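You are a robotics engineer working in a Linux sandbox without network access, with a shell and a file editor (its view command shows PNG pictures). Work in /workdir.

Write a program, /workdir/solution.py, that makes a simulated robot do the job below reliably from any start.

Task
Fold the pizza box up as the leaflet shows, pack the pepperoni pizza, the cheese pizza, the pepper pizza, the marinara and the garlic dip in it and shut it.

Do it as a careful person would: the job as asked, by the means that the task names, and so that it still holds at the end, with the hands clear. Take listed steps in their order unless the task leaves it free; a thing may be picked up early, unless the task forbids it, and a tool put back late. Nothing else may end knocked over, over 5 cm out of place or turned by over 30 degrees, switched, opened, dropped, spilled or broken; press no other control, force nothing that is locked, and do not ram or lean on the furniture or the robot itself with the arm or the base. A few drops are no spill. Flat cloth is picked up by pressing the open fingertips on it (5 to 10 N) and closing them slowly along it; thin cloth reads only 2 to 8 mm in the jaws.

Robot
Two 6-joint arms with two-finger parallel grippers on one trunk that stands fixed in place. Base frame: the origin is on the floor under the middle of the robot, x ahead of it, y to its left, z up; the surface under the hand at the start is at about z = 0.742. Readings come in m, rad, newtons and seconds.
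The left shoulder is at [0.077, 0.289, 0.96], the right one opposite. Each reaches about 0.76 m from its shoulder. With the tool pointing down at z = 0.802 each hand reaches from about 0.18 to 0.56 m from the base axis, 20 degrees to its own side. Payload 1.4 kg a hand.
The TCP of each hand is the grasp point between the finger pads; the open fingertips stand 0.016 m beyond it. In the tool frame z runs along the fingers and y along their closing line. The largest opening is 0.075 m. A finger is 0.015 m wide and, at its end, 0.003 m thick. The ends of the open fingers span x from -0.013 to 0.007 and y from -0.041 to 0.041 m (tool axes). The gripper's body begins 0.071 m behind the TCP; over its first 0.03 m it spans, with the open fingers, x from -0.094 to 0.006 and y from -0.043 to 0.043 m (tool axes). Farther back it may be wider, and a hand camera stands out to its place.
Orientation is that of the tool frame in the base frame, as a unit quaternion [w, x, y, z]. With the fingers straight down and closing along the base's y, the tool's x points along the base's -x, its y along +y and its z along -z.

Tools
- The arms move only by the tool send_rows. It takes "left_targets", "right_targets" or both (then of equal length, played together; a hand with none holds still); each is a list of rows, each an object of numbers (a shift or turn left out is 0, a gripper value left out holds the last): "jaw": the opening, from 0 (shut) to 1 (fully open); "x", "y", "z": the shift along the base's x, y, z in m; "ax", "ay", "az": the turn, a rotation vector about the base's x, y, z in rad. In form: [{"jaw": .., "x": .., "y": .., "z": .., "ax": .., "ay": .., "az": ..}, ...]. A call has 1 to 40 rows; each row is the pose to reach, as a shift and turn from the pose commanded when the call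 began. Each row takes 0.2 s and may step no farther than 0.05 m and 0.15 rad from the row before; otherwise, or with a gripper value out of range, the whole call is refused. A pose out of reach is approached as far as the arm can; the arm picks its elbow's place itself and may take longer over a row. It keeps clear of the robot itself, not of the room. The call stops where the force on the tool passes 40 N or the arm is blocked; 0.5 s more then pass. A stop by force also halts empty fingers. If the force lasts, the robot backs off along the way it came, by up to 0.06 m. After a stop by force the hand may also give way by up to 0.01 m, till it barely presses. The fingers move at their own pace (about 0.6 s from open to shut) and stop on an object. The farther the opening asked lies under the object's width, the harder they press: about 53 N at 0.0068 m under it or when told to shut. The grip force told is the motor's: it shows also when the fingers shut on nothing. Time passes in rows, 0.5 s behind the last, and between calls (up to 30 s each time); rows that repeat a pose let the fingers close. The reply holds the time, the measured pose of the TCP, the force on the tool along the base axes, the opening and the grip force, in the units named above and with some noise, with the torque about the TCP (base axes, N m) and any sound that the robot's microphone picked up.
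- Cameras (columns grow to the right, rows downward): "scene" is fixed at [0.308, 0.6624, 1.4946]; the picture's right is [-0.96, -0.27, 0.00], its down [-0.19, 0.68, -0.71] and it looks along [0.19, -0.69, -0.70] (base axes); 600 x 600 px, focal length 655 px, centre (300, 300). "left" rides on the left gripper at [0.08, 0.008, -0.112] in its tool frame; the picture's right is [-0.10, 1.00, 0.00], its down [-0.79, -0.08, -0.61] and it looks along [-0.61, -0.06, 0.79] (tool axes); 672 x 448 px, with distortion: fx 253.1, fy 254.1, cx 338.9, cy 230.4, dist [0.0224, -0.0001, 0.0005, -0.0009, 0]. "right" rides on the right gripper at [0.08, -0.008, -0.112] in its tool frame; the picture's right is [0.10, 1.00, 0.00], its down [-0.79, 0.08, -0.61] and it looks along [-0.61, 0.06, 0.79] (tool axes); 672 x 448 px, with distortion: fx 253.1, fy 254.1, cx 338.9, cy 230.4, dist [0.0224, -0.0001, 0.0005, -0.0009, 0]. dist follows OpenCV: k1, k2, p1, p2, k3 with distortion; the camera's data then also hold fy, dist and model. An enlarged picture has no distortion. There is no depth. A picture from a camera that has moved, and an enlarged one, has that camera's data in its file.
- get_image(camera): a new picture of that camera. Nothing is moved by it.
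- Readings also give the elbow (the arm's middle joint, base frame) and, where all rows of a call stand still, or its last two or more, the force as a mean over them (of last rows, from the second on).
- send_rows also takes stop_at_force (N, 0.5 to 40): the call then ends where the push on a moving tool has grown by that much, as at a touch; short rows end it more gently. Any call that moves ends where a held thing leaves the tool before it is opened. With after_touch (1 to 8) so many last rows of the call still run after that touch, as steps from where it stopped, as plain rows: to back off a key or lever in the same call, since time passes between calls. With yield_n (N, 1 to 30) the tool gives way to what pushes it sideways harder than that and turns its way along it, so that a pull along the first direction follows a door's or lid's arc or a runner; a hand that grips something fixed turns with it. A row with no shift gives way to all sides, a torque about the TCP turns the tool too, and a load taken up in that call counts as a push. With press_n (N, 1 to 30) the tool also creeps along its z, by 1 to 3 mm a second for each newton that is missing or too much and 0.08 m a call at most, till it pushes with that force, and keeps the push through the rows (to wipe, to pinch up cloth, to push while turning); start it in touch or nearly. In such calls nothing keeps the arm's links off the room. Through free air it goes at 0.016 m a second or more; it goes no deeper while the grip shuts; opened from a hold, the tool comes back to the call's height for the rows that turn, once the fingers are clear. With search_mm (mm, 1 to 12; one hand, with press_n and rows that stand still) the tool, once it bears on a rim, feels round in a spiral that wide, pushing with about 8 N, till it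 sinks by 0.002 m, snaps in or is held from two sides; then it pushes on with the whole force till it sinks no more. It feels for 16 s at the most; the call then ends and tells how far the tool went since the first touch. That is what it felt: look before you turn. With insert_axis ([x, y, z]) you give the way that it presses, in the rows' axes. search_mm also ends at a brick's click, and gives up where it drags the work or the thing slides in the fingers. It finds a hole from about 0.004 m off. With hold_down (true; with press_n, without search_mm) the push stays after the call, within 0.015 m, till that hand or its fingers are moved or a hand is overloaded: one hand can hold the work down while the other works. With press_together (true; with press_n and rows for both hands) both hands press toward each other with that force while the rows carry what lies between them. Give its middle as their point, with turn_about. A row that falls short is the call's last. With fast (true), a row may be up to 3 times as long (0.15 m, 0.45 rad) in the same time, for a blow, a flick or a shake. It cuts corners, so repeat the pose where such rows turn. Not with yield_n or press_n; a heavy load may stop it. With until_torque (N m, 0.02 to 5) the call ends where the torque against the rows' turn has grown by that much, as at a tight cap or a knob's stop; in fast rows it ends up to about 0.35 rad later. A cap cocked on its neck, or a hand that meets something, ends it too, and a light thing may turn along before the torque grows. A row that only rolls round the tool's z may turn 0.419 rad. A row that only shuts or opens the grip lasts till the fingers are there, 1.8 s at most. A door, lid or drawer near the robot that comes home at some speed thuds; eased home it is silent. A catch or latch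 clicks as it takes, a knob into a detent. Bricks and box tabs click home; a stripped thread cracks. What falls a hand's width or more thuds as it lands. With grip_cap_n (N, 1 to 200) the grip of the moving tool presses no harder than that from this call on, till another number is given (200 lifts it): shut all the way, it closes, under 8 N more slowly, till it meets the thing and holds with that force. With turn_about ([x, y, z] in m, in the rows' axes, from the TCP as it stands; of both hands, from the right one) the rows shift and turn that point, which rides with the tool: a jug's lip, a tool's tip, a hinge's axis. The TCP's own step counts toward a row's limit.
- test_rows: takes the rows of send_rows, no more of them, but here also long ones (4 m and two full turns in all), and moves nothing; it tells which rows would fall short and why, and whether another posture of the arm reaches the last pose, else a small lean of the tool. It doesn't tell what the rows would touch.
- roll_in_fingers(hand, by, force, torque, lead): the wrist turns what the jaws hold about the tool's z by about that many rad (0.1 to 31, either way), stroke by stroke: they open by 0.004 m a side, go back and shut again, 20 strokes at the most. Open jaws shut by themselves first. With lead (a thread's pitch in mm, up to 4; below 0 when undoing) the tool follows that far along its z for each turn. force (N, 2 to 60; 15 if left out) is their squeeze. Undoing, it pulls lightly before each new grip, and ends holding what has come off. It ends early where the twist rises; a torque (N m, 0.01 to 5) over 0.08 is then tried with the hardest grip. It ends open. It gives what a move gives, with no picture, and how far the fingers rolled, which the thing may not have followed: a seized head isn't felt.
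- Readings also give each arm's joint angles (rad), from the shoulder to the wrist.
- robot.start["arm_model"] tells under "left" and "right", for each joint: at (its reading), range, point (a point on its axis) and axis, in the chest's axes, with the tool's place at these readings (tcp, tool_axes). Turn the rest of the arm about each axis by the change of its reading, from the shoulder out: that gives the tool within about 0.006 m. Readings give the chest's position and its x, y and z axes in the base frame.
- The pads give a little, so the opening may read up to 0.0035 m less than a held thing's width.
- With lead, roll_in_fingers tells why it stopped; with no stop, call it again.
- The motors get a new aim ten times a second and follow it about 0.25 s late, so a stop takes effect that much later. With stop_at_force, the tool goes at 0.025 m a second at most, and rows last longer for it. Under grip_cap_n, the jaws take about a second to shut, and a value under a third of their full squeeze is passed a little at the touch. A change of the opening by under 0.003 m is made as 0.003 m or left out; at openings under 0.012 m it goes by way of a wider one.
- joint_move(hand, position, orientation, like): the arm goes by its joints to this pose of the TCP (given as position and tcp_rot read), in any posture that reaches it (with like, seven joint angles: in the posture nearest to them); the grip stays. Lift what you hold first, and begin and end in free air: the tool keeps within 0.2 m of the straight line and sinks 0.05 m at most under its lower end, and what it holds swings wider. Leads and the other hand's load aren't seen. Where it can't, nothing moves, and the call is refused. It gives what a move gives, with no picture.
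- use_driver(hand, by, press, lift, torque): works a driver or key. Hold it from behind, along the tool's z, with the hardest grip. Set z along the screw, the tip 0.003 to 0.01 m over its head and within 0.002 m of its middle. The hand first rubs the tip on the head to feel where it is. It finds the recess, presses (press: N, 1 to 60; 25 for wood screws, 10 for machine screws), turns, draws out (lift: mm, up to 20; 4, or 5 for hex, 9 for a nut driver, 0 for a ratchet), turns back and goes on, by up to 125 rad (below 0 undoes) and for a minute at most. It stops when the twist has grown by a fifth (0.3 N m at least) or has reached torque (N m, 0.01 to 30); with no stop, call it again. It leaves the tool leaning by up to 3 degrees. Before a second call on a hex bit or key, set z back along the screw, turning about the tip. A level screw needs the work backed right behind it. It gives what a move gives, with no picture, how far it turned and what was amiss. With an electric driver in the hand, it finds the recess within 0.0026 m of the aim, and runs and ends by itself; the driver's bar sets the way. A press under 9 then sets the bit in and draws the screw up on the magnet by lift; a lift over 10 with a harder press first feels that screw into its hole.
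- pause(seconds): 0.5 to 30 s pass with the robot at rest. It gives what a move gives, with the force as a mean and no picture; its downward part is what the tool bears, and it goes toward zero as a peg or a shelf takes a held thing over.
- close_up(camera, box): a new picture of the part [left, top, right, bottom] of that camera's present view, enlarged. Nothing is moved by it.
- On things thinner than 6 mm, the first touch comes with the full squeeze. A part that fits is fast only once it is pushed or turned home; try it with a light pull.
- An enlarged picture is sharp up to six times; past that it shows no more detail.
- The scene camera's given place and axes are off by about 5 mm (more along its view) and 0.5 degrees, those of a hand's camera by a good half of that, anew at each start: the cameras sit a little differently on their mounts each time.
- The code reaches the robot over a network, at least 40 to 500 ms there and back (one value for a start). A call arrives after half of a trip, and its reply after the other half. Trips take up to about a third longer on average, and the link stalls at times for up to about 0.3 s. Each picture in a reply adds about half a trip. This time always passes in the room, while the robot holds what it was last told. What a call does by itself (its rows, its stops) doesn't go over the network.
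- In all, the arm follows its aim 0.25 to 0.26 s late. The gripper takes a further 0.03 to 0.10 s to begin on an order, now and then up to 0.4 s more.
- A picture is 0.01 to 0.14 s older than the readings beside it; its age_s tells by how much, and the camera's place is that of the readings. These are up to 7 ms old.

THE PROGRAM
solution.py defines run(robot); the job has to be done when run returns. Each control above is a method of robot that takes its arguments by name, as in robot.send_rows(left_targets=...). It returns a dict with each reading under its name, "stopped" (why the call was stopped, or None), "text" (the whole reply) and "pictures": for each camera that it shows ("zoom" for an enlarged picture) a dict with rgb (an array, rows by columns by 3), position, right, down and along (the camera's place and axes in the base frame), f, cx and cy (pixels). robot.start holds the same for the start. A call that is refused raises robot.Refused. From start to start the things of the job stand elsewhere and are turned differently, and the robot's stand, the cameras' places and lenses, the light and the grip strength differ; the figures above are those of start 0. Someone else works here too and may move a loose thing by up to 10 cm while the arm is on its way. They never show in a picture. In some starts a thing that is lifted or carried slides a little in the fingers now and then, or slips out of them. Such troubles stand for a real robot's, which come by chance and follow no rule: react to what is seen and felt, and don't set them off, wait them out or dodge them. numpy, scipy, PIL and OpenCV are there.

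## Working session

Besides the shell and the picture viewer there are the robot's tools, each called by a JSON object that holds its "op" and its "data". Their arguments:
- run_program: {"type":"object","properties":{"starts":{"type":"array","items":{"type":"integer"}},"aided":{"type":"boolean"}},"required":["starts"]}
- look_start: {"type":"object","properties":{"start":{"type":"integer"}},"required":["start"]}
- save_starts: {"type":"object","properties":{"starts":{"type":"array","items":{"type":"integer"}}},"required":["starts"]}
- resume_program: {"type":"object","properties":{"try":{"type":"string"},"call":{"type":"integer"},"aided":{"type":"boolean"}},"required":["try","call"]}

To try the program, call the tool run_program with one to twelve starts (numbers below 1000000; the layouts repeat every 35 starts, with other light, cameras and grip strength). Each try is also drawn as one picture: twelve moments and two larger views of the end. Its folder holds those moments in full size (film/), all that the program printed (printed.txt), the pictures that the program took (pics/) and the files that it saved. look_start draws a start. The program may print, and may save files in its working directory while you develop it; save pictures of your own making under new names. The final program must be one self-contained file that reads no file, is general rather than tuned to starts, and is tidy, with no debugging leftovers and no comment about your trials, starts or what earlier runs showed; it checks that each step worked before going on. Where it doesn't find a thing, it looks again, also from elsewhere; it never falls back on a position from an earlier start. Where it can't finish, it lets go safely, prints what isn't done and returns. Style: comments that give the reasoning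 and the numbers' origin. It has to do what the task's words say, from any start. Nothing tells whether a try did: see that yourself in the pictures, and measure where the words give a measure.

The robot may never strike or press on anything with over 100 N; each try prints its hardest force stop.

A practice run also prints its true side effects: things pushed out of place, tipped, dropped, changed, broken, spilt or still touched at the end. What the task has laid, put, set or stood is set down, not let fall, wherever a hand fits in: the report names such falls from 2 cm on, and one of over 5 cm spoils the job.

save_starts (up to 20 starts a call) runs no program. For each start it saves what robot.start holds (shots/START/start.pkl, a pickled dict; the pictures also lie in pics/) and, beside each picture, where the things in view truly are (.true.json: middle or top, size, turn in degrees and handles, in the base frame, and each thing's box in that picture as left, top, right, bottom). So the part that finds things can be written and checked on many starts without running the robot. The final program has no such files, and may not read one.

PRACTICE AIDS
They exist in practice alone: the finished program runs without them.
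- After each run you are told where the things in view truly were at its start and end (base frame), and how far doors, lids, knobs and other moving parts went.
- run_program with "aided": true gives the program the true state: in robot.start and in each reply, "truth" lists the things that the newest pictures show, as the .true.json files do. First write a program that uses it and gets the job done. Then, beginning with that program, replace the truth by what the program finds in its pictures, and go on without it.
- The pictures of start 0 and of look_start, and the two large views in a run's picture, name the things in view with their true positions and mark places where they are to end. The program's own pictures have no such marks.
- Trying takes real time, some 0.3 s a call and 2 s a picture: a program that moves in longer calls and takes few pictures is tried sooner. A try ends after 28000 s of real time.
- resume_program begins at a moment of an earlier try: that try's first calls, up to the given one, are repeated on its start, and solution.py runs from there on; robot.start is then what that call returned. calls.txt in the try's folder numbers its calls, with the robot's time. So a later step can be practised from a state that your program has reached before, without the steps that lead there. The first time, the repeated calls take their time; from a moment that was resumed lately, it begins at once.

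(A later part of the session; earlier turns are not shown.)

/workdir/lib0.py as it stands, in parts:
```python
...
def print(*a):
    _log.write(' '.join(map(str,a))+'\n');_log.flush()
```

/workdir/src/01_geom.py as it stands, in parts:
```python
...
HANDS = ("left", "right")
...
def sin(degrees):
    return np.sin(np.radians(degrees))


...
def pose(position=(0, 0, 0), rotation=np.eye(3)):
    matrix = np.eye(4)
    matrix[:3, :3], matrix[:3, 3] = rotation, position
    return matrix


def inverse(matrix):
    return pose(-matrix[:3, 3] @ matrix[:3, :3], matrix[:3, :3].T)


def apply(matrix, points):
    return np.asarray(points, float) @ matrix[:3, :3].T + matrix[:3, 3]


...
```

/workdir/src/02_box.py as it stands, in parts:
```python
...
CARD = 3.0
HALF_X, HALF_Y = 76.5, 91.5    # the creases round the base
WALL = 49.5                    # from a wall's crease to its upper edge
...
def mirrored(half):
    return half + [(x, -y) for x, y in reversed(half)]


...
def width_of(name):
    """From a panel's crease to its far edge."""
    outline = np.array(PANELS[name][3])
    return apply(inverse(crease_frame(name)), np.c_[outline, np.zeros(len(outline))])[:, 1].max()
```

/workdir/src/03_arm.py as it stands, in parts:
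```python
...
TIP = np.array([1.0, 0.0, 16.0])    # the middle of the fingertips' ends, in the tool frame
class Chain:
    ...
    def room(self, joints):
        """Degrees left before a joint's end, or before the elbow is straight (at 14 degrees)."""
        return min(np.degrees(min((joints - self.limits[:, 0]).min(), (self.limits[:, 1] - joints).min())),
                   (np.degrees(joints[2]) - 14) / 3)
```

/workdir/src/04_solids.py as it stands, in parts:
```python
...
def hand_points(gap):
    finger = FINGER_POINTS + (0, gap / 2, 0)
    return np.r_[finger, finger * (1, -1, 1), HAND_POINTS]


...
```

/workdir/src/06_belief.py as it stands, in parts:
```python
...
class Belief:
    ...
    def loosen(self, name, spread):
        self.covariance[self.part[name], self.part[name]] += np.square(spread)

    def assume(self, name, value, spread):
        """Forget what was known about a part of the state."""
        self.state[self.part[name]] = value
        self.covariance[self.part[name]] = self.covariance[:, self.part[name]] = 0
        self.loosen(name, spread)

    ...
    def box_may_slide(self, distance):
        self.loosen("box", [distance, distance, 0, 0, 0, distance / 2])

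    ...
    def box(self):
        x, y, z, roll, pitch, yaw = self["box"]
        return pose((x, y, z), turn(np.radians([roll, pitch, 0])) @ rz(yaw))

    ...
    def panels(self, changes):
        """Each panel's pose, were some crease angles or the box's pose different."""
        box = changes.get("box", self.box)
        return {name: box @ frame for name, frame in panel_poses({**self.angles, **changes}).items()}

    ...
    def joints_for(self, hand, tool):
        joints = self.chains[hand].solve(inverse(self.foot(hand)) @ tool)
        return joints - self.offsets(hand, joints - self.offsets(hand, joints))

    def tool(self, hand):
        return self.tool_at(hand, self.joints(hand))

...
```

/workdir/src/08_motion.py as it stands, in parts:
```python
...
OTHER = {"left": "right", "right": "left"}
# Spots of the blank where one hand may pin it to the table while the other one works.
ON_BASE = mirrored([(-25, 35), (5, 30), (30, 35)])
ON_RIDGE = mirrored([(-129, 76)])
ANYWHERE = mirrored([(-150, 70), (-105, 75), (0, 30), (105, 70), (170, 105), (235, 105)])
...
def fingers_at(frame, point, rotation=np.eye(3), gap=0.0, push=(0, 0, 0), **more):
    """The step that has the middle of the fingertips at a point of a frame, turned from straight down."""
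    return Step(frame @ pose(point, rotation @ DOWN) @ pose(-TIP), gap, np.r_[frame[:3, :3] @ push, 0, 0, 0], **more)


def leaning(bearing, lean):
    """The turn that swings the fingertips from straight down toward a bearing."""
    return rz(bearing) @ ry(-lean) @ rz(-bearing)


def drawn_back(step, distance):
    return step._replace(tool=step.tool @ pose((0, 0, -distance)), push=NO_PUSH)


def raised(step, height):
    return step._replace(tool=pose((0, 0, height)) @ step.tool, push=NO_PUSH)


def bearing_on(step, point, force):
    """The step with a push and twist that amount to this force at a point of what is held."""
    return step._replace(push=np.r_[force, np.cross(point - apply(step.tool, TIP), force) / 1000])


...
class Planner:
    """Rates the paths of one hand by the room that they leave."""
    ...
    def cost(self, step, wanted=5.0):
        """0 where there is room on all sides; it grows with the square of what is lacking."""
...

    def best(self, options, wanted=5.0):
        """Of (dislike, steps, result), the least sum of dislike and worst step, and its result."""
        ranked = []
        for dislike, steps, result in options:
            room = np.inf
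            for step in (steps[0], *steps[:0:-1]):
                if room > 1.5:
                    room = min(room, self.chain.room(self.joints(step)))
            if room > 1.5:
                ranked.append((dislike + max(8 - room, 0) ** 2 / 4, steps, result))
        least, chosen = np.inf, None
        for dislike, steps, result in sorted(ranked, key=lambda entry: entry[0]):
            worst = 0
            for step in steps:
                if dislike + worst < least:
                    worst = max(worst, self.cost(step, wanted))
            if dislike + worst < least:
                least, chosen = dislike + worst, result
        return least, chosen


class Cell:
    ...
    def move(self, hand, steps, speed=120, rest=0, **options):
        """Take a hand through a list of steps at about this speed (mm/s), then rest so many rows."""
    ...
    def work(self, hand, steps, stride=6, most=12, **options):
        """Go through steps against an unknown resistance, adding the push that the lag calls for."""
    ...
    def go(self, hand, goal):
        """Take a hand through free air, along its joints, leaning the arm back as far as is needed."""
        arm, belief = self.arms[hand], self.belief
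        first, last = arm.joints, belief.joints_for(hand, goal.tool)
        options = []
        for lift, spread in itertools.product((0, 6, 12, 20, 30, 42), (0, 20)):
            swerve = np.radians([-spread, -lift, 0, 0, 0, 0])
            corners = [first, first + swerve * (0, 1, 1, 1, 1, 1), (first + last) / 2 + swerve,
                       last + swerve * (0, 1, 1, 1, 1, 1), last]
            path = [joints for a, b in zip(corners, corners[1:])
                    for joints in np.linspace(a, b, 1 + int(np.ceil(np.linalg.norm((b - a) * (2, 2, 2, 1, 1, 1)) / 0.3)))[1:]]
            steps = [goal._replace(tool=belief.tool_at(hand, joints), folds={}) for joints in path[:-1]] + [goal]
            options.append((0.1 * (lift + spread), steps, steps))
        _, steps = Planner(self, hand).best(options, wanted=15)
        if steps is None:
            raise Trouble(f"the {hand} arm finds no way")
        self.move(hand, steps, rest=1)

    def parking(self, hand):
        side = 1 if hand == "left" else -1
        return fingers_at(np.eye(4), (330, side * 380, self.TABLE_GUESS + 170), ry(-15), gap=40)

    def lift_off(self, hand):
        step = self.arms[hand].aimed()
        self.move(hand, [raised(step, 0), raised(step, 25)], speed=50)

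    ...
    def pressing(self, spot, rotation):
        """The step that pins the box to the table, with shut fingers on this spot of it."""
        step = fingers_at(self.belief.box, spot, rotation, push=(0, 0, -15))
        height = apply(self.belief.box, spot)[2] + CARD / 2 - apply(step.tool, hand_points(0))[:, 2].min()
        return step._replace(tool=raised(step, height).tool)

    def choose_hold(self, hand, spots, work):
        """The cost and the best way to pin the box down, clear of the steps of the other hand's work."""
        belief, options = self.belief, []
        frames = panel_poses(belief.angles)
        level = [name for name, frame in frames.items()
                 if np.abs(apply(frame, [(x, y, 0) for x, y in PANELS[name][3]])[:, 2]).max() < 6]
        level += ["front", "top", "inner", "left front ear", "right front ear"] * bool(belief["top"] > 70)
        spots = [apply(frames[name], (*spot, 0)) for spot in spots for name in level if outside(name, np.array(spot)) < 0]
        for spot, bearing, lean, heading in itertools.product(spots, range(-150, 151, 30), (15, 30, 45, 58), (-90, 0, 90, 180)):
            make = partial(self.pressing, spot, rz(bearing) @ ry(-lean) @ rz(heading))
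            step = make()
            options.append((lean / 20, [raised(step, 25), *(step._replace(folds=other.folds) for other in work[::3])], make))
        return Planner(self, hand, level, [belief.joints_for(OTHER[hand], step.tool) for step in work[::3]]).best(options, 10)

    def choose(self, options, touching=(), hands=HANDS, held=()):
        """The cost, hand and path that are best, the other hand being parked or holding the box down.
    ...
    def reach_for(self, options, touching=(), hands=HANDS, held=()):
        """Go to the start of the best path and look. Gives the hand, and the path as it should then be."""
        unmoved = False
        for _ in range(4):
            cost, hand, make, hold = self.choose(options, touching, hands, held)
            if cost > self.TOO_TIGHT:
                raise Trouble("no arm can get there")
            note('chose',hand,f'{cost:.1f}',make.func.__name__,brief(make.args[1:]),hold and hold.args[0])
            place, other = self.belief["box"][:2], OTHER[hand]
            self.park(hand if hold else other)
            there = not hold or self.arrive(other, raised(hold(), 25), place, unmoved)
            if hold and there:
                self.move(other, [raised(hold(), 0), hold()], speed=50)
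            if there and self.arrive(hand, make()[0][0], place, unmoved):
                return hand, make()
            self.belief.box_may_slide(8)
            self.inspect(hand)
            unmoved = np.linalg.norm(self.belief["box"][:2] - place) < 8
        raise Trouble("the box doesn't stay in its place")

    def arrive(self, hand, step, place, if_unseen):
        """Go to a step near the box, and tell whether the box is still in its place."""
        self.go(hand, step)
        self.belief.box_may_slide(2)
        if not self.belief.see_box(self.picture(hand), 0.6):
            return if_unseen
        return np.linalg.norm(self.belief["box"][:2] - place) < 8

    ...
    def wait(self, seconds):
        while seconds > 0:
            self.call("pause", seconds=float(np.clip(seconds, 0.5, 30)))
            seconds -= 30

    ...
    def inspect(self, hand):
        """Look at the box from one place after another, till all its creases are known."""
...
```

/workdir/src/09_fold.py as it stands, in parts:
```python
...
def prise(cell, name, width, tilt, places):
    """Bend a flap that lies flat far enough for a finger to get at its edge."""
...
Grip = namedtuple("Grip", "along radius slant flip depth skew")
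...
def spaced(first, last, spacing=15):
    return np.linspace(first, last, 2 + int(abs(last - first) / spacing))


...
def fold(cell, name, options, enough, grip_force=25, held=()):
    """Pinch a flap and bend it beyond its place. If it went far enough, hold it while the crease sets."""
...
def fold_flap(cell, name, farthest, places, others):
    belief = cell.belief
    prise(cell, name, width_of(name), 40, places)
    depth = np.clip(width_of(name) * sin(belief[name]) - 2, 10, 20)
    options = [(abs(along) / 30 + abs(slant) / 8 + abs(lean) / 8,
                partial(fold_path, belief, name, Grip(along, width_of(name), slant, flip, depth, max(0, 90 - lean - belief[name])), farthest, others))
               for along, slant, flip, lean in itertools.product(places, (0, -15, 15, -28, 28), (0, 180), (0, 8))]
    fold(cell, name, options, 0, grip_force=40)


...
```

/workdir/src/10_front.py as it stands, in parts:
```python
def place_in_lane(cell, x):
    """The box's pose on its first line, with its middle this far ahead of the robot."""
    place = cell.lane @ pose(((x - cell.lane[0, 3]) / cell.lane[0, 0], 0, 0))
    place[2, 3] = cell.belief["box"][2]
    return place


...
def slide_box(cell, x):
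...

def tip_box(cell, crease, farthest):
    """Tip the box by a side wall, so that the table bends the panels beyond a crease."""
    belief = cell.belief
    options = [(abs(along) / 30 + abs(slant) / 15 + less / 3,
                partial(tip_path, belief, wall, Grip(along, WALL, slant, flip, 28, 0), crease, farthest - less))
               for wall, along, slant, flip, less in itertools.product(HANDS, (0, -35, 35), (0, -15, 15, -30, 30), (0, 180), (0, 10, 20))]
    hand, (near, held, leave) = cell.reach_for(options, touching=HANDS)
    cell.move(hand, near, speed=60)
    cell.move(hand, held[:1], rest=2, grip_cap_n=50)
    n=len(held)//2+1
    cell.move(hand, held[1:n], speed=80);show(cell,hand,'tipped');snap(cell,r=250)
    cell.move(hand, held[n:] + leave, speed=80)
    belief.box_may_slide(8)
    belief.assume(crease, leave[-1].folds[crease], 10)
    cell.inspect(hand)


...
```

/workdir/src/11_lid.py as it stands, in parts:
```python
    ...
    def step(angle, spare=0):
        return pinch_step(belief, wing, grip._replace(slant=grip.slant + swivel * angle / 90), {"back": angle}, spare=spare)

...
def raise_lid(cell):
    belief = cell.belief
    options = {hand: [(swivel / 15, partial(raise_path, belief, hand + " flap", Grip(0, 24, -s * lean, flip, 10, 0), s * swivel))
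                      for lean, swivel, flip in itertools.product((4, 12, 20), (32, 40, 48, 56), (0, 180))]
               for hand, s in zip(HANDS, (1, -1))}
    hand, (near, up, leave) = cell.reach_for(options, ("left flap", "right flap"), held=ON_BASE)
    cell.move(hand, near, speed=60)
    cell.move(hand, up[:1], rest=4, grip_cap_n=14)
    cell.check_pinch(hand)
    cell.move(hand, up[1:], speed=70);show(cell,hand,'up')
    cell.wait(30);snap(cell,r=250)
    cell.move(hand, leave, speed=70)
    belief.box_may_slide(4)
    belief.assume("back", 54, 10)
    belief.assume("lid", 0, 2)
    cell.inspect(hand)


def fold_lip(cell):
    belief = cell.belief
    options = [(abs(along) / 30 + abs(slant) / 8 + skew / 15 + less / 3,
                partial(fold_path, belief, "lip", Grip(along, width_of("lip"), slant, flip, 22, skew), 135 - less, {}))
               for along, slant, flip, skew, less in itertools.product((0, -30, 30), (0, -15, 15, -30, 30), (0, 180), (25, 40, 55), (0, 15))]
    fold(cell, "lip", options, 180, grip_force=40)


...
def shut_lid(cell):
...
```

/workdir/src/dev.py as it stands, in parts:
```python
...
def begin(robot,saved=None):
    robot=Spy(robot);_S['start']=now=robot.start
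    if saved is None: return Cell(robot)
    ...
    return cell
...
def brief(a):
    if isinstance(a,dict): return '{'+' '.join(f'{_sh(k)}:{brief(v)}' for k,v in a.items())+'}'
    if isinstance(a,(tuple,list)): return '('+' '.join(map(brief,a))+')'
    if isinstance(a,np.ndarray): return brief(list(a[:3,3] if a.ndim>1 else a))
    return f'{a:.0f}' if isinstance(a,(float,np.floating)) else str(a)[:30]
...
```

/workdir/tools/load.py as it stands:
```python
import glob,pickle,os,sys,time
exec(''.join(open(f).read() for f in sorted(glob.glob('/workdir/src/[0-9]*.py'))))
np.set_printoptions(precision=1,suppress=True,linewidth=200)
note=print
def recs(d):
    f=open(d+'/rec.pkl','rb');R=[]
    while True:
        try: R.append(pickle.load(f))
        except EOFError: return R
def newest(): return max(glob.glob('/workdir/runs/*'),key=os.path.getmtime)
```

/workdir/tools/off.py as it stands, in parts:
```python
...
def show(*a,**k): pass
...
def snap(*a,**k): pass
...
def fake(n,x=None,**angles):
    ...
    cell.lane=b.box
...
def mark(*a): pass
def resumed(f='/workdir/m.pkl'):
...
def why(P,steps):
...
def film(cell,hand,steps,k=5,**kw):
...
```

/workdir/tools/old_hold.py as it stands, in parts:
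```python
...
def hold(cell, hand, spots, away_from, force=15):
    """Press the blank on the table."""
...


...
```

View /workdir/v/m.png

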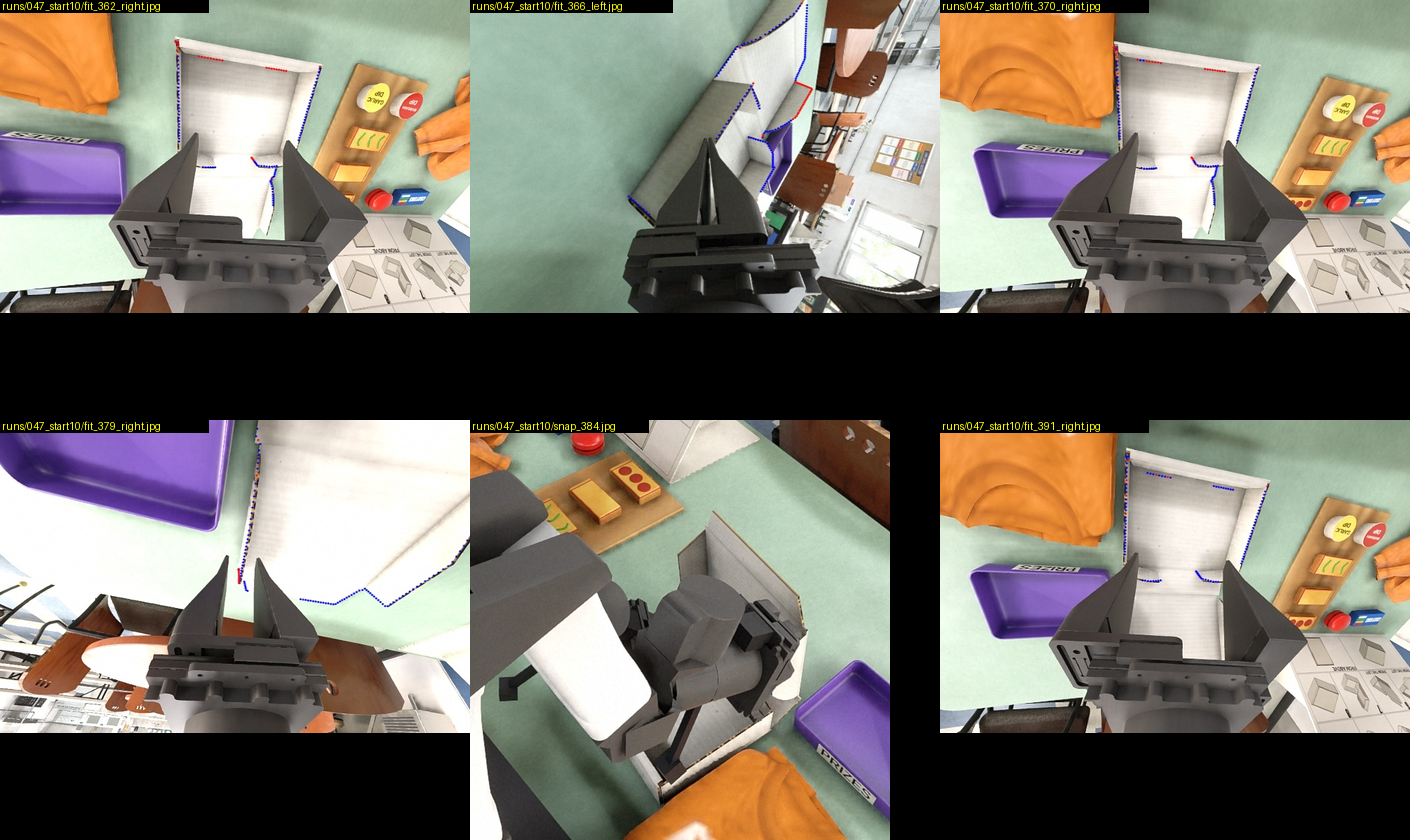

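```bash
cd /workdir
python3 - <<'E'
p='src/08_motion.py';s=open(p).read()
s=s.replace('''    def best(self, options, wanted=5.0):
        """Of (dislike, steps, result), the least sum of dislike and worst step, and its result."""''','''    def best(self, options, wanted=5.0, gather=max):
        """Of (dislike, steps, result), the least sum of dislike and the steps' cost, and its result."""''')
s=s.replace("worst = max(worst, self.cost(step, wanted))","worst = gather((worst, self.cost(step, wanted)))")
s=s.replace('''np.linalg.norm((b - a) * (2, 2, 2, 1, 1, 1)) / 0.3)))[1:]]''','''np.linalg.norm((b - a) * (2, 2, 2, 1, 1, 1)) / 0.1)))[1:]]''')
s=s.replace('''            options.append((0.1 * (lift + spread), steps, steps))
        _, steps = Planner(self, hand).best(options, wanted=15)''','''            options.append((0.1 * (lift + spread), steps, steps[::-3][::-1]))
        _, steps = Planner(self, hand).best(options, wanted=15, gather=sum)''')
s=s.replace("ON_BASE = mirrored([(-25, 35), (5, 30), (30, 35)])","ON_BASE = mirrored([(-25, 35), (5, 30), (30, 35)])\nBY_BACK_WALL = mirrored([(20, 35), (35, 25)])")
s=s.replace("[raised(step, 25), *(step._replace(folds=other.folds)","[raised(step, 65), *(step._replace(folds=other.folds)").replace("self.arrive(other, raised(hold(), 25), place, unmoved)","self.arrive(other, raised(hold(), 65), place, unmoved)")
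s=s.replace("self.move(hand, [raised(step, 0), raised(step, 25)], speed=50)","self.move(hand, [raised(step, 0), raised(step, 65)], speed=70)")
s=s.replace("push=(0, 0, -15))","push=(0, 0, -20))")
open(p,'w').write(s)
p='src/11_lid.py';s=open(p).read()
s=s.replace("Grip(0, 24, -s * lean, flip, 10, 0)","Grip(-s * 38, 24, -s * lean, flip, 10, 0)").replace('held=ON_BASE','held=BY_BACK_WALL')
s=s.replace("itertools.product((0, -30, 30), (0, -15, 15, -30, 30), (0, 180), (25, 40, 55), (0, 15))","itertools.product((0, -35, 35), (0, -20, 20, -35, 35, -50, 50), (0, 180), (25, 40, 55), (0, 15, 30))").replace("135 - less","150 - less")
open(p,'w').write(s)
E
cp runs/047_start10/mark_slid.pkl m.pkl
cat > exp.py <<'E'
@guarded
def run(robot):
    cell=begin(robot,'/workdir/m.pkl');b=cell.belief
    raise_lid(cell);mark(cell,'raised')
    fold_lip(cell);mark(cell,'lip')
    h=shut_lid(cell);mark(cell,'tucked')
E
time ./dry
cat > tools/t.py <<'E'
exec(open('tools/off.py').read())
VERB=False
for n in (10,0,12,7,14):
 for x in (300,350,400):
  cell=fake(n,left=89,right=89,front=90,top=82,inner=97,left_flap=92,right_flap=92,back=54,lid=5,left_back_ear=85,right_back_ear=85,left_front_ear=90,right_front_ear=90);b=cell.belief
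  g=place_in_lane(cell,x);b.state[b.part['box'][:2]]=g[:2,3]
  options = [(abs(along) / 30 + abs(slant) / 8 + skew / 15 + less / 3,
                partial(fold_path, b, "lip", Grip(along, width_of("lip"), slant, flip, 22, skew), 150 - less, {}))
               for along, slant, flip, skew, less in itertools.product((0,), (0, -20, 20, -35, 35, -50, 50), (0, 180), (25, 40, 55), (0, 15, 30))]
  c,h,m,_=cell.choose(options,['lip'])
  print(n,x,f'{c:.0f}',h,m and brief(m.args[2:]))
E
time python3 tools/t.py
```

```text
Traceback (most recent call last):
Trouble: no arm can get there
  > room 7(J3@0) trunk 17@9 other 378@9 card 10@14 clutter 34@1 /16 cost 105
10 300 24 left ((0 43 -50 0 22 55) 120 {})
10 350 27 left ((0 43 -50 0 22 55) 135 {})
10 400 38 right ((0 43 0 180 22 55) 120 {})
0 300 20 left ((0 43 -50 0 22 55) 135 {})
0 350 142 right ((0 43 -20 180 22 55) 120 {})
0 400 43 right ((0 43 0 180 22 55) 120 {})
12 300 27 left ((0 43 -35 0 22 40) 120 {})
12 350 24 left ((0 43 -35 0 22 55) 120 {})
12 400 25 right ((0 43 50 180 22 40) 120 {})
7 300 24 left ((0 43 -50 0 22 55) 120 {})
7 350 41 right ((0 43 0 180 22 55) 120 {})
7 400 35 right ((0 43 0 180 22 55) 120 {})
14 300 18 left ((0 43 -50 0 22 25) 120 {})
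14 350 19 left ((0 43 -50 0 22 40) 120 {})
14 400 19 left ((0 43 -50 0 22 55) 135 {})
real	0m1.253s
user	0m1.300s
sys	0m0.076s

real	0m25.680s
user	0m25.800s
sys	0m0.100s
```

```bash
cd /workdir && cat > tools/t.py <<'E'
exec(open('tools/off.py').read())
VERB=False
cell=resumed();b=cell.belief;s=-1
for lean,swivel in ((4,32),(12,40),(12,48),(4,40),(0,44)):
  opts=[(0,partial(raise_path,b,'right flap',Grip(-s*38,24,-s*lean,flip,10,0),s*swivel)) for flip in (0,180)]
  print(lean,swivel,f'{cell.choose(opts,("left flap","right flap"),["right"])[0]:.0f}')
  for sp in ((-25,35),(-10,35),(5,30),(5,45),(20,35),(20,10),(40,20),(40,40)):
    c,h,m,hold=cell.choose(opts,("left flap","right flap"),['right'],held=[sp])
    if hold:
      W=sum(m(),[]);st=hold();P=Planner(cell,'left',['base'],[b.joints_for('right',x.tool) for x in W[::3]])
      print('   ',sp,f'{c:.0f}',(-st.tool[:3,2]).round(2).tolist(),why(P,[raised(st,65)]+[st._replace(folds=x.folds) for x in W[::3]]))
E
time python3 tools/t.py
```

```text
4 32 0
    (-25, 35) 27 [-0.6, 0.38, 0.71] room 28(J3@0) trunk 43@0 other 2@0 card -1@1 clutter 34@1 /7
    (-10, 35) 96 [-0.72, 0.45, 0.53] room 32(J3@0) trunk 31@1 other 7@0 card -1@1 clutter 31@1 /7
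    (5, 30) 58 [-0.33, 0.63, 0.71] room 27(J3@0) trunk 63@1 other 3@1 card 4@1 clutter -3@1 /7
    (5, 45) 89 [-0.6, 0.38, 0.71] room 27(J3@0) trunk 68@1 other 8@1 card 1@1 clutter 23@1 /7
    (20, 35) 103 [-0.72, 0.45, 0.53] room 30(J3@0) trunk 58@1 other 11@1 card 5@1 clutter 31@1 /7
    (20, 10) 159 [-0.4, 0.75, 0.53] room 29(J3@0) trunk 60@1 other 7@1 card 2@4 clutter -5@1 /7
    (40, 20) 331 [-0.72, 0.45, 0.53] room 28(J3@0) trunk 60@1 other -3@1 card 2@1 clutter 45@1 /7
    (40, 40) 89 [-0.72, 0.45, 0.53] room 29(J3@1) trunk 24@1 other 1@0 card -11@1 clutter 22@1 /7
12 40 0
    (-25, 35) 27 [-0.6, 0.38, 0.71] room 28(J3@0) trunk 43@0 other 2@0 card -1@1 clutter 34@1 /7
    (-10, 35) 96 [-0.72, 0.45, 0.53] room 32(J3@0) trunk 31@1 other 7@0 card -1@1 clutter 31@1 /7
    (5, 30) 58 [-0.33, 0.63, 0.71] room 27(J3@0) trunk 63@1 other 3@1 card 4@1 clutter -3@1 /7
    (5, 45) 89 [-0.6, 0.38, 0.71] room 27(J3@0) trunk 68@1 other 8@1 card 1@1 clutter 23@1 /7
    (20, 35) 103 [-0.72, 0.45, 0.53] room 30(J3@0) trunk 58@1 other 11@1 card 5@1 clutter 31@1 /7
    (20, 10) 159 [-0.4, 0.75, 0.53] room 29(J3@0) trunk 60@1 other 7@1 card 2@4 clutter -5@1 /7
    (40, 20) 331 [-0.72, 0.45, 0.53] room 28(J3@0) trunk 60@1 other -3@1 card 2@1 clutter 45@1 /7
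    (40, 40) 89 [-0.72, 0.45, 0.53] room 29(J3@1) trunk 24@1 other 1@0 card -11@1 clutter 22@1 /7
12 48 0
    (-25, 35) 27 [-0.6, 0.38, 0.71] room 28(J3@0) trunk 43@0 other 3@0 card -1@1 clutter 34@1 /7
    (-10, 35) 96 [-0.72, 0.45, 0.53] room 32(J3@0) trunk 31@1 other 15@0 card -1@1 clutter 31@1 /7
    (5, 30) 33 [-0.72, 0.45, 0.53] room 30(J3@1) trunk 6@1 other 1@0 card -14@1 clutter 22@1 /7
    (5, 45) 89 [-0.6, 0.38, 0.71] room 27(J3@0) trunk 68@1 other 8@1 card 1@1 clutter 23@1 /7
    (20, 35) 103 [-0.72, 0.45, 0.53] room 30(J3@0) trunk 58@1 other 11@1 card 5@1 clutter 31@1 /7
    (20, 10) 158 [-0.4, 0.75, 0.53] room 29(J3@0) trunk 60@1 other 6@0 card 2@4 clutter -5@1 /7
    (40, 20) 322 [-0.23, 0.44, 0.87] room 21(J3@0) trunk 64@1 other -2@0 card -4@4 clutter 70@1 /7
    (40, 40) 89 [-0.72, 0.45, 0.53] room 29(J3@1) trunk 24@1 other 1@0 card -11@1 clutter 22@1 /7
4 40 0
    (-25, 35) 27 [-0.6, 0.38, 0.71] room 28(J3@0) trunk 43@0 other 3@0 card -1@1 clutter 34@1 /7
    (-10, 35) 96 [-0.72, 0.45, 0.53] room 32(J3@0) trunk 31@1 other 15@0 card -1@1 clutter 31@1 /7
    (5, 30) 40 [-0.72, 0.45, 0.53] room 30(J3@1) trunk 6@1 other 0@0 card -14@1 clutter 22@1 /7
    (5, 45) 89 [-0.6, 0.38, 0.71] room 27(J3@0) trunk 68@1 other 8@1 card 1@1 clutter 23@1 /7
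    (20, 35) 103 [-0.72, 0.45, 0.53] room 30(J3@0) trunk 58@1 other 11@1 card 5@1 clutter 31@1 /7
    (20, 10) 158 [-0.4, 0.75, 0.53] room 29(J3@0) trunk 60@1 other 6@0 card 2@4 clutter -5@1 /7
    (40, 20) 331 [-0.72, 0.45, 0.53] room 28(J3@0) trunk 60@1 other -3@1 card 2@1 clutter 45@1 /7
    (40, 40) 89 [-0.72, 0.45, 0.53] room 29(J3@1) trunk 24@1 other 1@0 card -11@1 clutter 22@1 /7
0 44 inf
real	0m6.360s
user	0m6.502s
sys	0m0.051s
```

```bash
cd /workdir && cat > tools/t.py <<'E'
exec(open('tools/off.py').read())
VERB=False
for n in (10,0,12,7,14):
 for x in (280,340,400):
  cell=fake(n,left=89,right=89,front=90,top=82,inner=97,left_flap=92,right_flap=92,back=0,lid=0,left_back_ear=85,right_back_ear=85,left_front_ear=90,right_front_ear=90);b=cell.belief
  g=place_in_lane(cell,x);b.state[b.part['box'][:2]]=g[:2,3]
  options = [(abs(along) / 30 + abs(slant) / 15 + less ,
                partial(tip_path, b, wall, Grip(s*along, WALL, -s*slant, flip, 28, 0), 'back', 80 - less))
               for (wall,s), along, slant, flip, less in itertools.product(zip(HANDS,(1,-1)), (0,20, 35), (15,30,40,50), (0, 180), (0, 10, 20,30))]
  c,h,m,_=cell.choose(options,HANDS)
  print(n,x,f'{c:.0f}',h,m and brief(m.args[1:]))
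E
time python3 tools/t.py; python3 - <<'E'
import cv2
im=cv2.imread('/workdir/runs/047_start10/film.png');print(im.shape)
E
ls runs/047_start10/film runs/047_start10/pics | tail -50 | tr '\n' ' '
```

```text
10 280 68 right (right (-35 50 15 180 28 0) back 50)
10 340 24 right (left (35 50 -50 0 28 0) back 60)
10 400 24 right (right (-20 50 50 180 28 0) back 60)
0 280 61 right (right (-20 50 15 180 28 0) back 50)
0 340 24 right (left (35 50 -50 0 28 0) back 60)
0 400 24 right (right (-20 50 50 180 28 0) back 60)
12 280 69 right (right (-35 50 15 180 28 0) back 50)
12 340 26 right (right (-35 50 40 180 28 0) back 60)
12 400 23 right (right (0 50 50 180 28 0) back 60)
7 280 33 right (left (35 50 -30 0 28 0) back 50)
7 340 25 right (left (20 50 -50 0 28 0) back 60)
7 400 24 right (right (-35 50 50 180 28 0) back 60)
14 280 34 right (right (-35 50 30 180 28 0) back 50)
14 340 31 right (right (-35 50 50 180 28 0) back 60)
14 400 33 right (right (0 50 50 180 28 0) back 50)
(1000, 1280, 3)
 runs/047_start10/pics: 357_right.json 357_right.png 362_right.json 362_right.png 364_right.json 364_right.png 370_right.json 370_right.png 372_right.json 372_right.png 374_right.json 374_right.png 383_right.json 383_right.png 385_right.json 385_right.png 392_right.json 392_right.png 394_right.json 394_right.png 396_right.json 396_right.png 405_right.json 405_right.png 407_right.json 407_right.png 410_right.json 410_right.png 415_right.json 415_right.png 419_left.json 419_left.png 424_right.json 424_right.png 426_right.json 426_right.png 430_left.json 430_left.png 433_right.json 433_right.png 439_zoom.json 439_zoom.png 446_right.json 446_right.png 448_right.json 448_right.png 450_right.json 450_right.png 
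real	0m32.130s
user	0m32.244s
sys	0m0.068s
```

```bash
cd /workdir
cat > tools/t.py <<'E'
exec(open('tools/off.py').read())
VERB=False
for wings in (0,92):
 for y,yaw in ((-200,-10),(-160,0),(-90,0),(-40,0),(-40,8)):
  for x in (240,265,290):
   cell=fake(10,left=89,right=89,front=90,top=82,inner=97,left_flap=wings,right_flap=wings,left_back_ear=85,right_back_ear=85,left_front_ear=90,right_front_ear=90);b=belief=cell.belief
   b.state[b.part['box'][[0,1,5]]]=x,y,yaw;cell.lane=b.box;name='lip';places=(0,-25,25,-45,45)
   options = [(abs(along) / 30 + abs(lean) / 4 + less / 3, partial(prise_path, belief, name, 43, 40 - less, along, lean, flip))
               for along, lean, flip, less in itertools.product(places, (0, -12, 12), (0, 180), (0,))]
   c,h,m,_=cell.choose(options,['lip','lid'])
   r=m and min(b.chains[h].room(b.joints_for(h,s.tool)) for s in sum(m(),[]))
   b.state[b.part['lip']]=26
   options = [(abs(along) / 30 + abs(slant) / 8 + abs(lean) / 8,
                partial(fold_path, belief, name, Grip(along, width_of(name), slant, flip, 17, max(0, 90 - lean - belief[name])), 155, {}))
               for along, slant, flip, lean in itertools.product(places, (0, -15, 15), (0, 180), (8,))]
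   c2,h2,m2,_=cell.choose(options,['lip'])
   print(wings,y,yaw,x,f'{c:.0f}',h,m and brief(m.args[4:]),r and round(r),'|',f'{c2:.0f}',h2,m2 and brief(m2.args[2]))
E
time python3 tools/t.py
```

```text
0 -200 -10 240 0 right (0 0 0) 16 | 5 right (0 43 0 180 17 56)
0 -200 -10 265 0 right (0 0 0) 14 | 9 right (0 43 0 0 17 56)
0 -200 -10 290 0 right (0 0 0) 7 | inf left None
0 -160 0 240 0 right (0 0 0) 15 | 10 right (0 43 0 0 17 56)
0 -160 0 265 0 right (0 0 0) 9 | inf left None
0 -160 0 290 inf left None None | inf left None
0 -90 0 240 1 right (0 0 0) 6 | 10 right (45 43 0 0 17 56)
0 -90 0 265 2 right (45 0 0) 7 | inf left None
0 -90 0 290 inf left None None | inf left None
0 -40 0 240 3 right (45 0 0) 6 | 184 right (0 43 15 0 17 56)
0 -40 0 265 5 right (25 12 0) 6 | inf left None
0 -40 0 290 inf left None None | inf left None
0 -40 8 240 7 right (25 12 0) 4 | inf left None
0 -40 8 265 inf left None None | inf left None
0 -40 8 290 inf left None None | inf left None
92 -200 -10 240 1 right (-25 0 0) 12 | 6 right (25 43 0 180 17 56)
92 -200 -10 265 1 right (-25 0 0) 13 | 24 right (0 43 15 180 17 56)
92 -200 -10 290 3 right (-25 0 0) 5 | inf left None
92 -160 0 240 1 right (-25 0 0) 12 | 10 right (-25 43 0 0 17 56)
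92 -160 0 265 1 right (-25 0 0) 7 | inf left None
92 -160 0 290 inf left None None | inf left None
92 -90 0 240 4 right (25 12 180) 9 | 185 right (-45 43 15 0 17 56)
92 -90 0 265 13 right (-45 12 0) 2 | inf left None
92 -90 0 290 inf left None None | inf left None
92 -40 0 240 7 right (45 12 180) 5 | 448 right (0 43 15 0 17 56)
92 -40 0 265 217 right (25 12 0) 6 | inf left None
92 -40 0 290 inf left None None | inf left None
92 -40 8 240 219 right (25 12 0) 4 | inf left None
92 -40 8 265 inf left None None | inf left None
92 -40 8 290 inf left None None | inf left None
real	0m14.753s
user	0m14.822s
sys	0m0.104s
```

```bash
cd /workdir && cat > tools/t.py <<'E'
exec(open('tools/off.py').read())
VERB=False
for wings in (0,92):
 for y,yaw in ((-160,0),(-90,0),(-40,0),(0,0)):
  for x in (240,255,270):
   cell=fake(10,left=89,right=89,front=90,top=82,inner=97,left_flap=wings,right_flap=wings,left_back_ear=85,right_back_ear=85,left_front_ear=90,right_front_ear=90);b=belief=cell.belief
   b.state[b.part['box'][[0,1,5]]]=x,y,yaw;cell.lane=b.box;name='lip';places=(0,-25,25,-50,50)
   options = [(abs(along) / 30 + abs(lean) / 4 + less / 3, partial(prise_path, belief, name, 43, 45 - less, along, lean, flip))
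               for along, lean, flip, less in itertools.product(places, (0, -12, 12,-22,22), (0, 180), (0,))]
   c,h,m,_=cell.choose(options,['lip','lid'])
   r=m and min(b.chains[h].room(b.joints_for(h,s.tool)) for s in sum(m(),[]))
   b.state[b.part['lip']]=33
   options = [(abs(along) / 30 + abs(slant) / 8 + abs(lean) / 8,
                partial(fold_path, belief, name, Grip(along, width_of(name), slant, flip, 15, max(0, 90 - lean - belief[name])), 155, {}))
               for along, slant, flip, lean in itertools.product(places, (0, -15, 15), (0, 180), (0,-6,-12))]
   c2,h2,m2,_=cell.choose(options,['lip'])
   print(wings,y,yaw,x,f'{c:.0f}',h,m and brief(m.args[4:]),r and round(r),'|',f'{c2:.0f}',h2,m2 and brief(m2.args[2]),m2 and why(Planner(cell,h2,['lip'],[b.joints_for(OTHER[h2],cell.parking(OTHER[h2]).tool)]),sum(m2(),[])))
E
time python3 tools/t.py
```

```text
0 -160 0 240 0 right (0 0 0) 15 | 1 right (0 43 0 180 15 57) room 11(J3@0) trunk 50@11 other 324@11 card 4@11 clutter 56@9 /20
0 -160 0 255 0 right (0 0 0) 11 | 1 right (0 43 0 180 15 57) room 7(J3@0) trunk 58@11 other 329@11 card 4@11 clutter 56@9 /20
0 -160 0 270 0 right (0 0 0) 7 | 1 right (0 43 0 0 15 57) room 10(J4@11) trunk 68@13 other 363@19 card 4@11 clutter 60@4 /20
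0 -90 0 240 1 right (0 0 0) 6 | 2 right (25 43 0 0 15 57) room 9(J6@14) trunk 49@11 other 319@19 card 4@11 clutter 35@1 /20
0 -90 0 255 1 right (25 0 0) 8 | 2 right (0 43 0 0 15 57) room 6(J6@8) trunk 59@11 other 296@19 card 4@11 clutter 60@4 /20
0 -90 0 270 4 right (0 12 0) 6 | 2 right (25 43 0 0 15 57) room 7(J3@0) trunk 68@13 other 321@19 card 4@11 clutter 35@1 /20
0 -40 0 240 2 right (50 0 0) 6 | 5 right (50 43 0 0 15 57) room 5(J6@14) trunk 49@11 other 295@19 card 4@11 clutter 10@9 /20
0 -40 0 255 3 right (50 0 0) 5 | 4 right (50 43 0 0 15 57) room 6(J6@8) trunk 59@11 other 296@19 card 4@11 clutter 10@9 /20
0 -40 0 270 7 right (25 22 0) 9 | 9 right (50 43 0 0 15 57) room 3(J3@0) trunk 68@10 other 298@19 card 4@11 clutter 10@9 /20
0 0 0 240 5 left (-50 -12 180) 6 | 12 left (-50 43 -15 0 15 57) room 7(J3@0) trunk 42@10 other 278@19 card 2@11 clutter 3@11 /20
0 0 0 255 5 left (-50 -12 180) 7 | 13 left (-50 43 0 180 15 57) room 2(J6@8) trunk 57@11 other 260@19 card 4@11 clutter 20@10 /20
0 0 0 270 8 left (-25 -22 180) 6 | 27 left (-50 43 0 180 15 63) room 3(J6@14) trunk 64@11 other 261@19 card 1@1 clutter 20@10 /20
92 -160 0 240 1 right (-25 0 0) 12 | 2 right (25 43 0 180 15 57) room 13(J4@11) trunk 49@11 other 337@11 card 4@11 clutter 31@10 /20
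92 -160 0 255 1 right (-25 0 0) 10 | 2 right (-25 43 0 0 15 57) room 10(J4@11) trunk 61@11 other 339@19 card 4@11 clutter 41@11 /20
92 -160 0 270 5 right (-25 0 0) 4 | 2 right (-25 43 0 0 15 57) room 9(J3@0) trunk 68@13 other 340@19 card 4@11 clutter 41@11 /20
92 -90 0 240 3 right (50 0 180) 5 | 3 right (50 43 0 180 15 57) room 9(J3@0) trunk 49@10 other 309@19 card 4@11 clutter 6@11 /20
92 -90 0 255 5 right (50 12 180) 7 | 7 right (-25 43 0 0 15 57) room 3(J6@8) trunk 57@11 other 273@19 card 4@11 clutter 41@11 /20
92 -90 0 270 7 right (-50 22 0) 7 | 17 right (25 43 15 180 15 57) room 4(J3@0) trunk 63@10 other 332@11 card 2@11 clutter -1@11 /20
92 -40 0 240 6 right (50 12 180) 6 | 13 right (0 43 15 180 15 57) room 4(J3@0) trunk 41@12 other 269@19 card 2@11 clutter 24@11 /20
92 -40 0 255 13 right (-50 22 0) 3 | 20 right (50 43 0 180 15 69) room 8(J3@19) trunk 45@11 other 265@19 card 1@2 clutter 6@11 /20
92 -40 0 270 183 right (25 12 0) 3 | 28 right (25 43 15 180 15 63) room 8(J3@3) trunk 55@11 other 294@19 card 0@1 clutter -1@11 /20
92 0 0 240 40 left (-50 -22 0) 7 | 12 left (-50 43 -15 0 15 57) room 7(J3@0) trunk 42@10 other 278@19 card 2@11 clutter 3@11 /20
92 0 0 255 179 left (-25 -12 180) 4 | 29 left (-25 43 -15 0 15 63) room 7(J3@3) trunk 43@11 other 257@19 card 0@1 clutter 13@11 /20
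92 0 0 270 182 left (-50 -22 180) 8 | 30 left (-50 43 -15 0 15 63) room 6(J3@3) trunk 52@11 other 281@19 card 0@1 clutter 3@11 /20
real	0m34.004s
user	0m34.163s
sys	0m0.068s
```

```bash
cd /workdir && cp src/11_lid.py tools/old_lid.py && cat > src/11_lid.py <<'E'


def lid_step(belief, side, rotation, radius, back, lid, force=0.0, spare=0.0):
    """Shut fingers that reach in from one side and touch the lid's outer face, so far from its crease."""
    folds = {"back": back, "lid": lid}
    panel = belief.panels(folds)["lid"]
    frame = pose(apply(panel, (HALF_X + WALL + radius, side * 60, 0)), belief.box[:3, :3])
    step = fingers_at(frame, (0, 0, 0), rotation, folds=folds)
    points = apply(inverse(panel) @ step.tool, hand_points(0))
    depth = points[side * points[:, 1] < HALF_Y, 2].max() + CARD / 2 + spare
    return step._replace(tool=pose(-depth * panel[:3, 2]) @ step.tool, push=np.r_[force * panel[:3, 2], 0, 0, 0])


def side_options(belief, path):
    return {hand: [(abs(lean - 55) / 5 + abs(ahead) / 10, partial(path, belief, side, leaning(side * (ahead - 90), lean)))
                   for lean, ahead in itertools.product((45, 55, 62), (0, 15, -15))]
            for hand, side in zip(HANDS, (1, -1))}


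def raise_path(belief, side, rotation):
    """The finger comes down to the lid's crease as soon as there is room, so that the back wall's crease takes the bend."""
    def step(back, **more):
        return lid_step(belief, side, rotation, np.clip(62 / sin(max(back, 5)) - WALL, 0, 125), back, belief["lid"], **more)

    under, free = step(belief["back"], spare=12), step(50, spare=12)
    up = [step(back, force=2) for back in spaced(belief["back"], 90)]
    return [drawn_back(under, 55), under], up, [step(75), step(60), free, drawn_back(free, 55)]


def raise_lid(cell):
    belief = cell.belief
    hand, (near, up, leave) = cell.reach_for(side_options(belief, raise_path), ("back", "lid", "left flap", "right flap"), held=ON_BASE)
    cell.move(hand, near, speed=60)
    cell.work(hand, up, stride=12, most=8)
    cell.wait(30);snap(cell,r=250)
    cell.move(hand, leave, speed=70)
    belief.box_may_slide(4)
    belief.assume("back", 54, 10)
    belief.loosen("lid", 3)
    cell.inspect(hand)


def shut_path(belief, side, rotation):
    step = partial(lid_step, belief, side, rotation)
    behind = step(70, belief["back"], belief["lid"], spare=12)
    swing = [step(70, belief["back"], belief["lid"], 1), step(70, 70, 20, 1.5), step(80, 72, 40, 1.5), step(100, 77, 58, 1.5), step(105, 81, 70, 1.5)]
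    return [drawn_back(behind, 55), behind], swing, [step(110, 83, 78, 1.5), step(115, 85, 84, 1.5), step(115, 89, 90, 1.5)]


def shut_lid(cell):
    belief = cell.belief
    hand, (near, swing, down) = cell.reach_for(side_options(belief, shut_path), ("lid", "lip", "left flap", "right flap"), held=ON_RIDGE)
    cell.move(hand, near, speed=60)
    cell.work(hand, swing, stride=25, most=4)
    snap(cell)
    for s in down:
        cell.work(hand, [s], stride=10, most=4);snap(cell)
    for f in (8,15,25):
        cell.move(hand,[bearing_on(down[-1],apply(down[-1].tool,TIP),(0,0,-f))],rest=4);show(cell,hand,f'press {f}')
    snap(cell);mark(cell,'pressed')
    cell.lift_off(hand);snap(cell);cell.wait(30);snap(cell)
E
python3 - <<'E'
p='/workdir/src/10_front.py';s=open(p).read()
s=s.replace("def tip_box(cell, crease, farthest):","def tip_box(cell, crease, farthest, hold=0):")
s=s.replace("itertools.product(HANDS, (0, -35, 35), (0, -15, 15, -30, 30), (0, 180), (0, 10, 20))]\n    hand, (near, held, leave)","itertools.product(HANDS, (0, -35, 35), (0, -15, 15, -30, 30, -48, 48), (0, 180), (0, 10, 20))]\n    hand, (near, held, leave)")
s=s.replace("show(cell,hand,'tipped');snap(cell,r=250)\n","show(cell,hand,'tipped');snap(cell,r=250)\n    cell.wait(hold)\n")
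open(p,'w').write(s)
p='/workdir/src/09_fold.py';s=open(p).read()
s=s.replace("prise(cell, name, width_of(name), 40, places)",'prise(cell, name, width_of(name), 48 if name == "lip" else 40, places)').replace("(0, 180), (0, 8))]\n    fold(cell, name, options, 0","(0, 180), (0, 8, -8))]\n    fold(cell, name, options, 0")
open(p,'w').write(s)
E
cp runs/046_start10/mark_front.pkl m.pkl
cat > exp.py <<'E'
@guarded
def run(robot):
    cell=begin(robot,'/workdir/m.pkl');b=cell.belief
    slide_box(cell,248)
    fold_flap(cell,'lip',155,(0,-25,25,-50,50),{});mark(cell,'lip')
    for side in HANDS: fold_flap(cell,side+' flap',155,(0,-15,15),{})
    mark(cell,'wings')
    slide_box(cell,370);tip_box(cell,'back',60,30);mark(cell,'tipped')
    raise_lid(cell);mark(cell,'raised')
    shut_lid(cell)
E
time ./dry
```

```text
Traceback (most recent call last):
IndexError: index 3 is out of bounds for axis 1 with size 3
  > room 13(J3@0) trunk 20@4 other 250@6 card 5@2 clutter 45@5 /7 cost 0
chose right 0.2 slide_path (left (35 50 0 0 25 0) (248 -148 737)) None
  > room 11(J6@6) trunk 59@8 other 377@7 card 24@7 clutter 60@3 /11 cost 0
chose right 0.0 prise_path (lip 43 48 0 0 0) None
  > room 6(J3@0) trunk 47@12 other 340@12 card 5@1 clutter 41@12 /21 cost 3
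chose right 3.4 fold_path (lip (-25 43 0 0 13 62) 155 {}) None
  > room 20(J3@0) trunk 62@0 other 288@0 card 4@8 clutter 12@1 /11 cost 3
chose right 3.4 prise_path (left flap 42 40 0 -12 0) None
  > room 23(J4@12) trunk 60@0 other 253@0 card 0@12 clutter 11@1 /21 cost 38
chose right 38.3 fold_path (left flap (0 42 -28 0 12 62) 155 {}) None
  > room 24(J3@7) trunk 70@10 other 364@10 card 4@8 clutter -3@1 /11 cost 7
chose right 6.8 prise_path (right flap 42 40 0 12 180) None
  > room 20(J5@12) trunk 63@0 other 302@12 card -1@1 clutter 1@1 /21 cost 45
chose right 45.4 fold_path (right flap (0 42 28 180 12 70) 155 {}) None
  > room 29(J3@6) trunk 16@1 other 400@0 card 5@4 clutter 31@1 /7 cost 0
chose right 0.2 slide_path (right (-35 50 0 180 25 0) (370 -156 737)) None
  > room 10(J4@6) trunk 23@0 other 400@1 card 21@1 clutter 29@1 /13 cost 5
chose right 5.3 tip_path (right (0 50 30 180 28 0) back 50) None
real	0m11.948s
user	0m12.042s
sys	0m0.064s
```

```bash
cd /workdir && sed -i 's/return brief(list(a\[:3,3\] if a.ndim>1 else a))/return brief(list(a[:3,3] if len(a)==4 and a.ndim>1 else 100*a[:,2] if a.ndim>1 else a))/' src/dev.py && ./dry | tail -5 && ./mk
```

```text
  no: left (1 (-21 79 57)) room -19(J3@1) trunk 69@1 other 218@6 card 8@1 clutter 2@1 /12
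  no: left (1 (-0 88 47)) room -24(J3@1) trunk 52@1 other 219@8 card 9@2 clutter 0@1 /12
  no: right (-1 (-23 -85 47)) room -6(J3@0) trunk 81@7 other 492@7 card 10@7 clutter -19@1 /12
  no: right (-1 (-21 -79 57)) room -7(J3@0) trunk 81@6 other 481@7 card 8@1 clutter -14@1 /12
  no: right (-1 (-18 -68 71)) room -14(J3@1) trunk 89@6 other 469@7 card 10@2 clutter -27@0 /12
```

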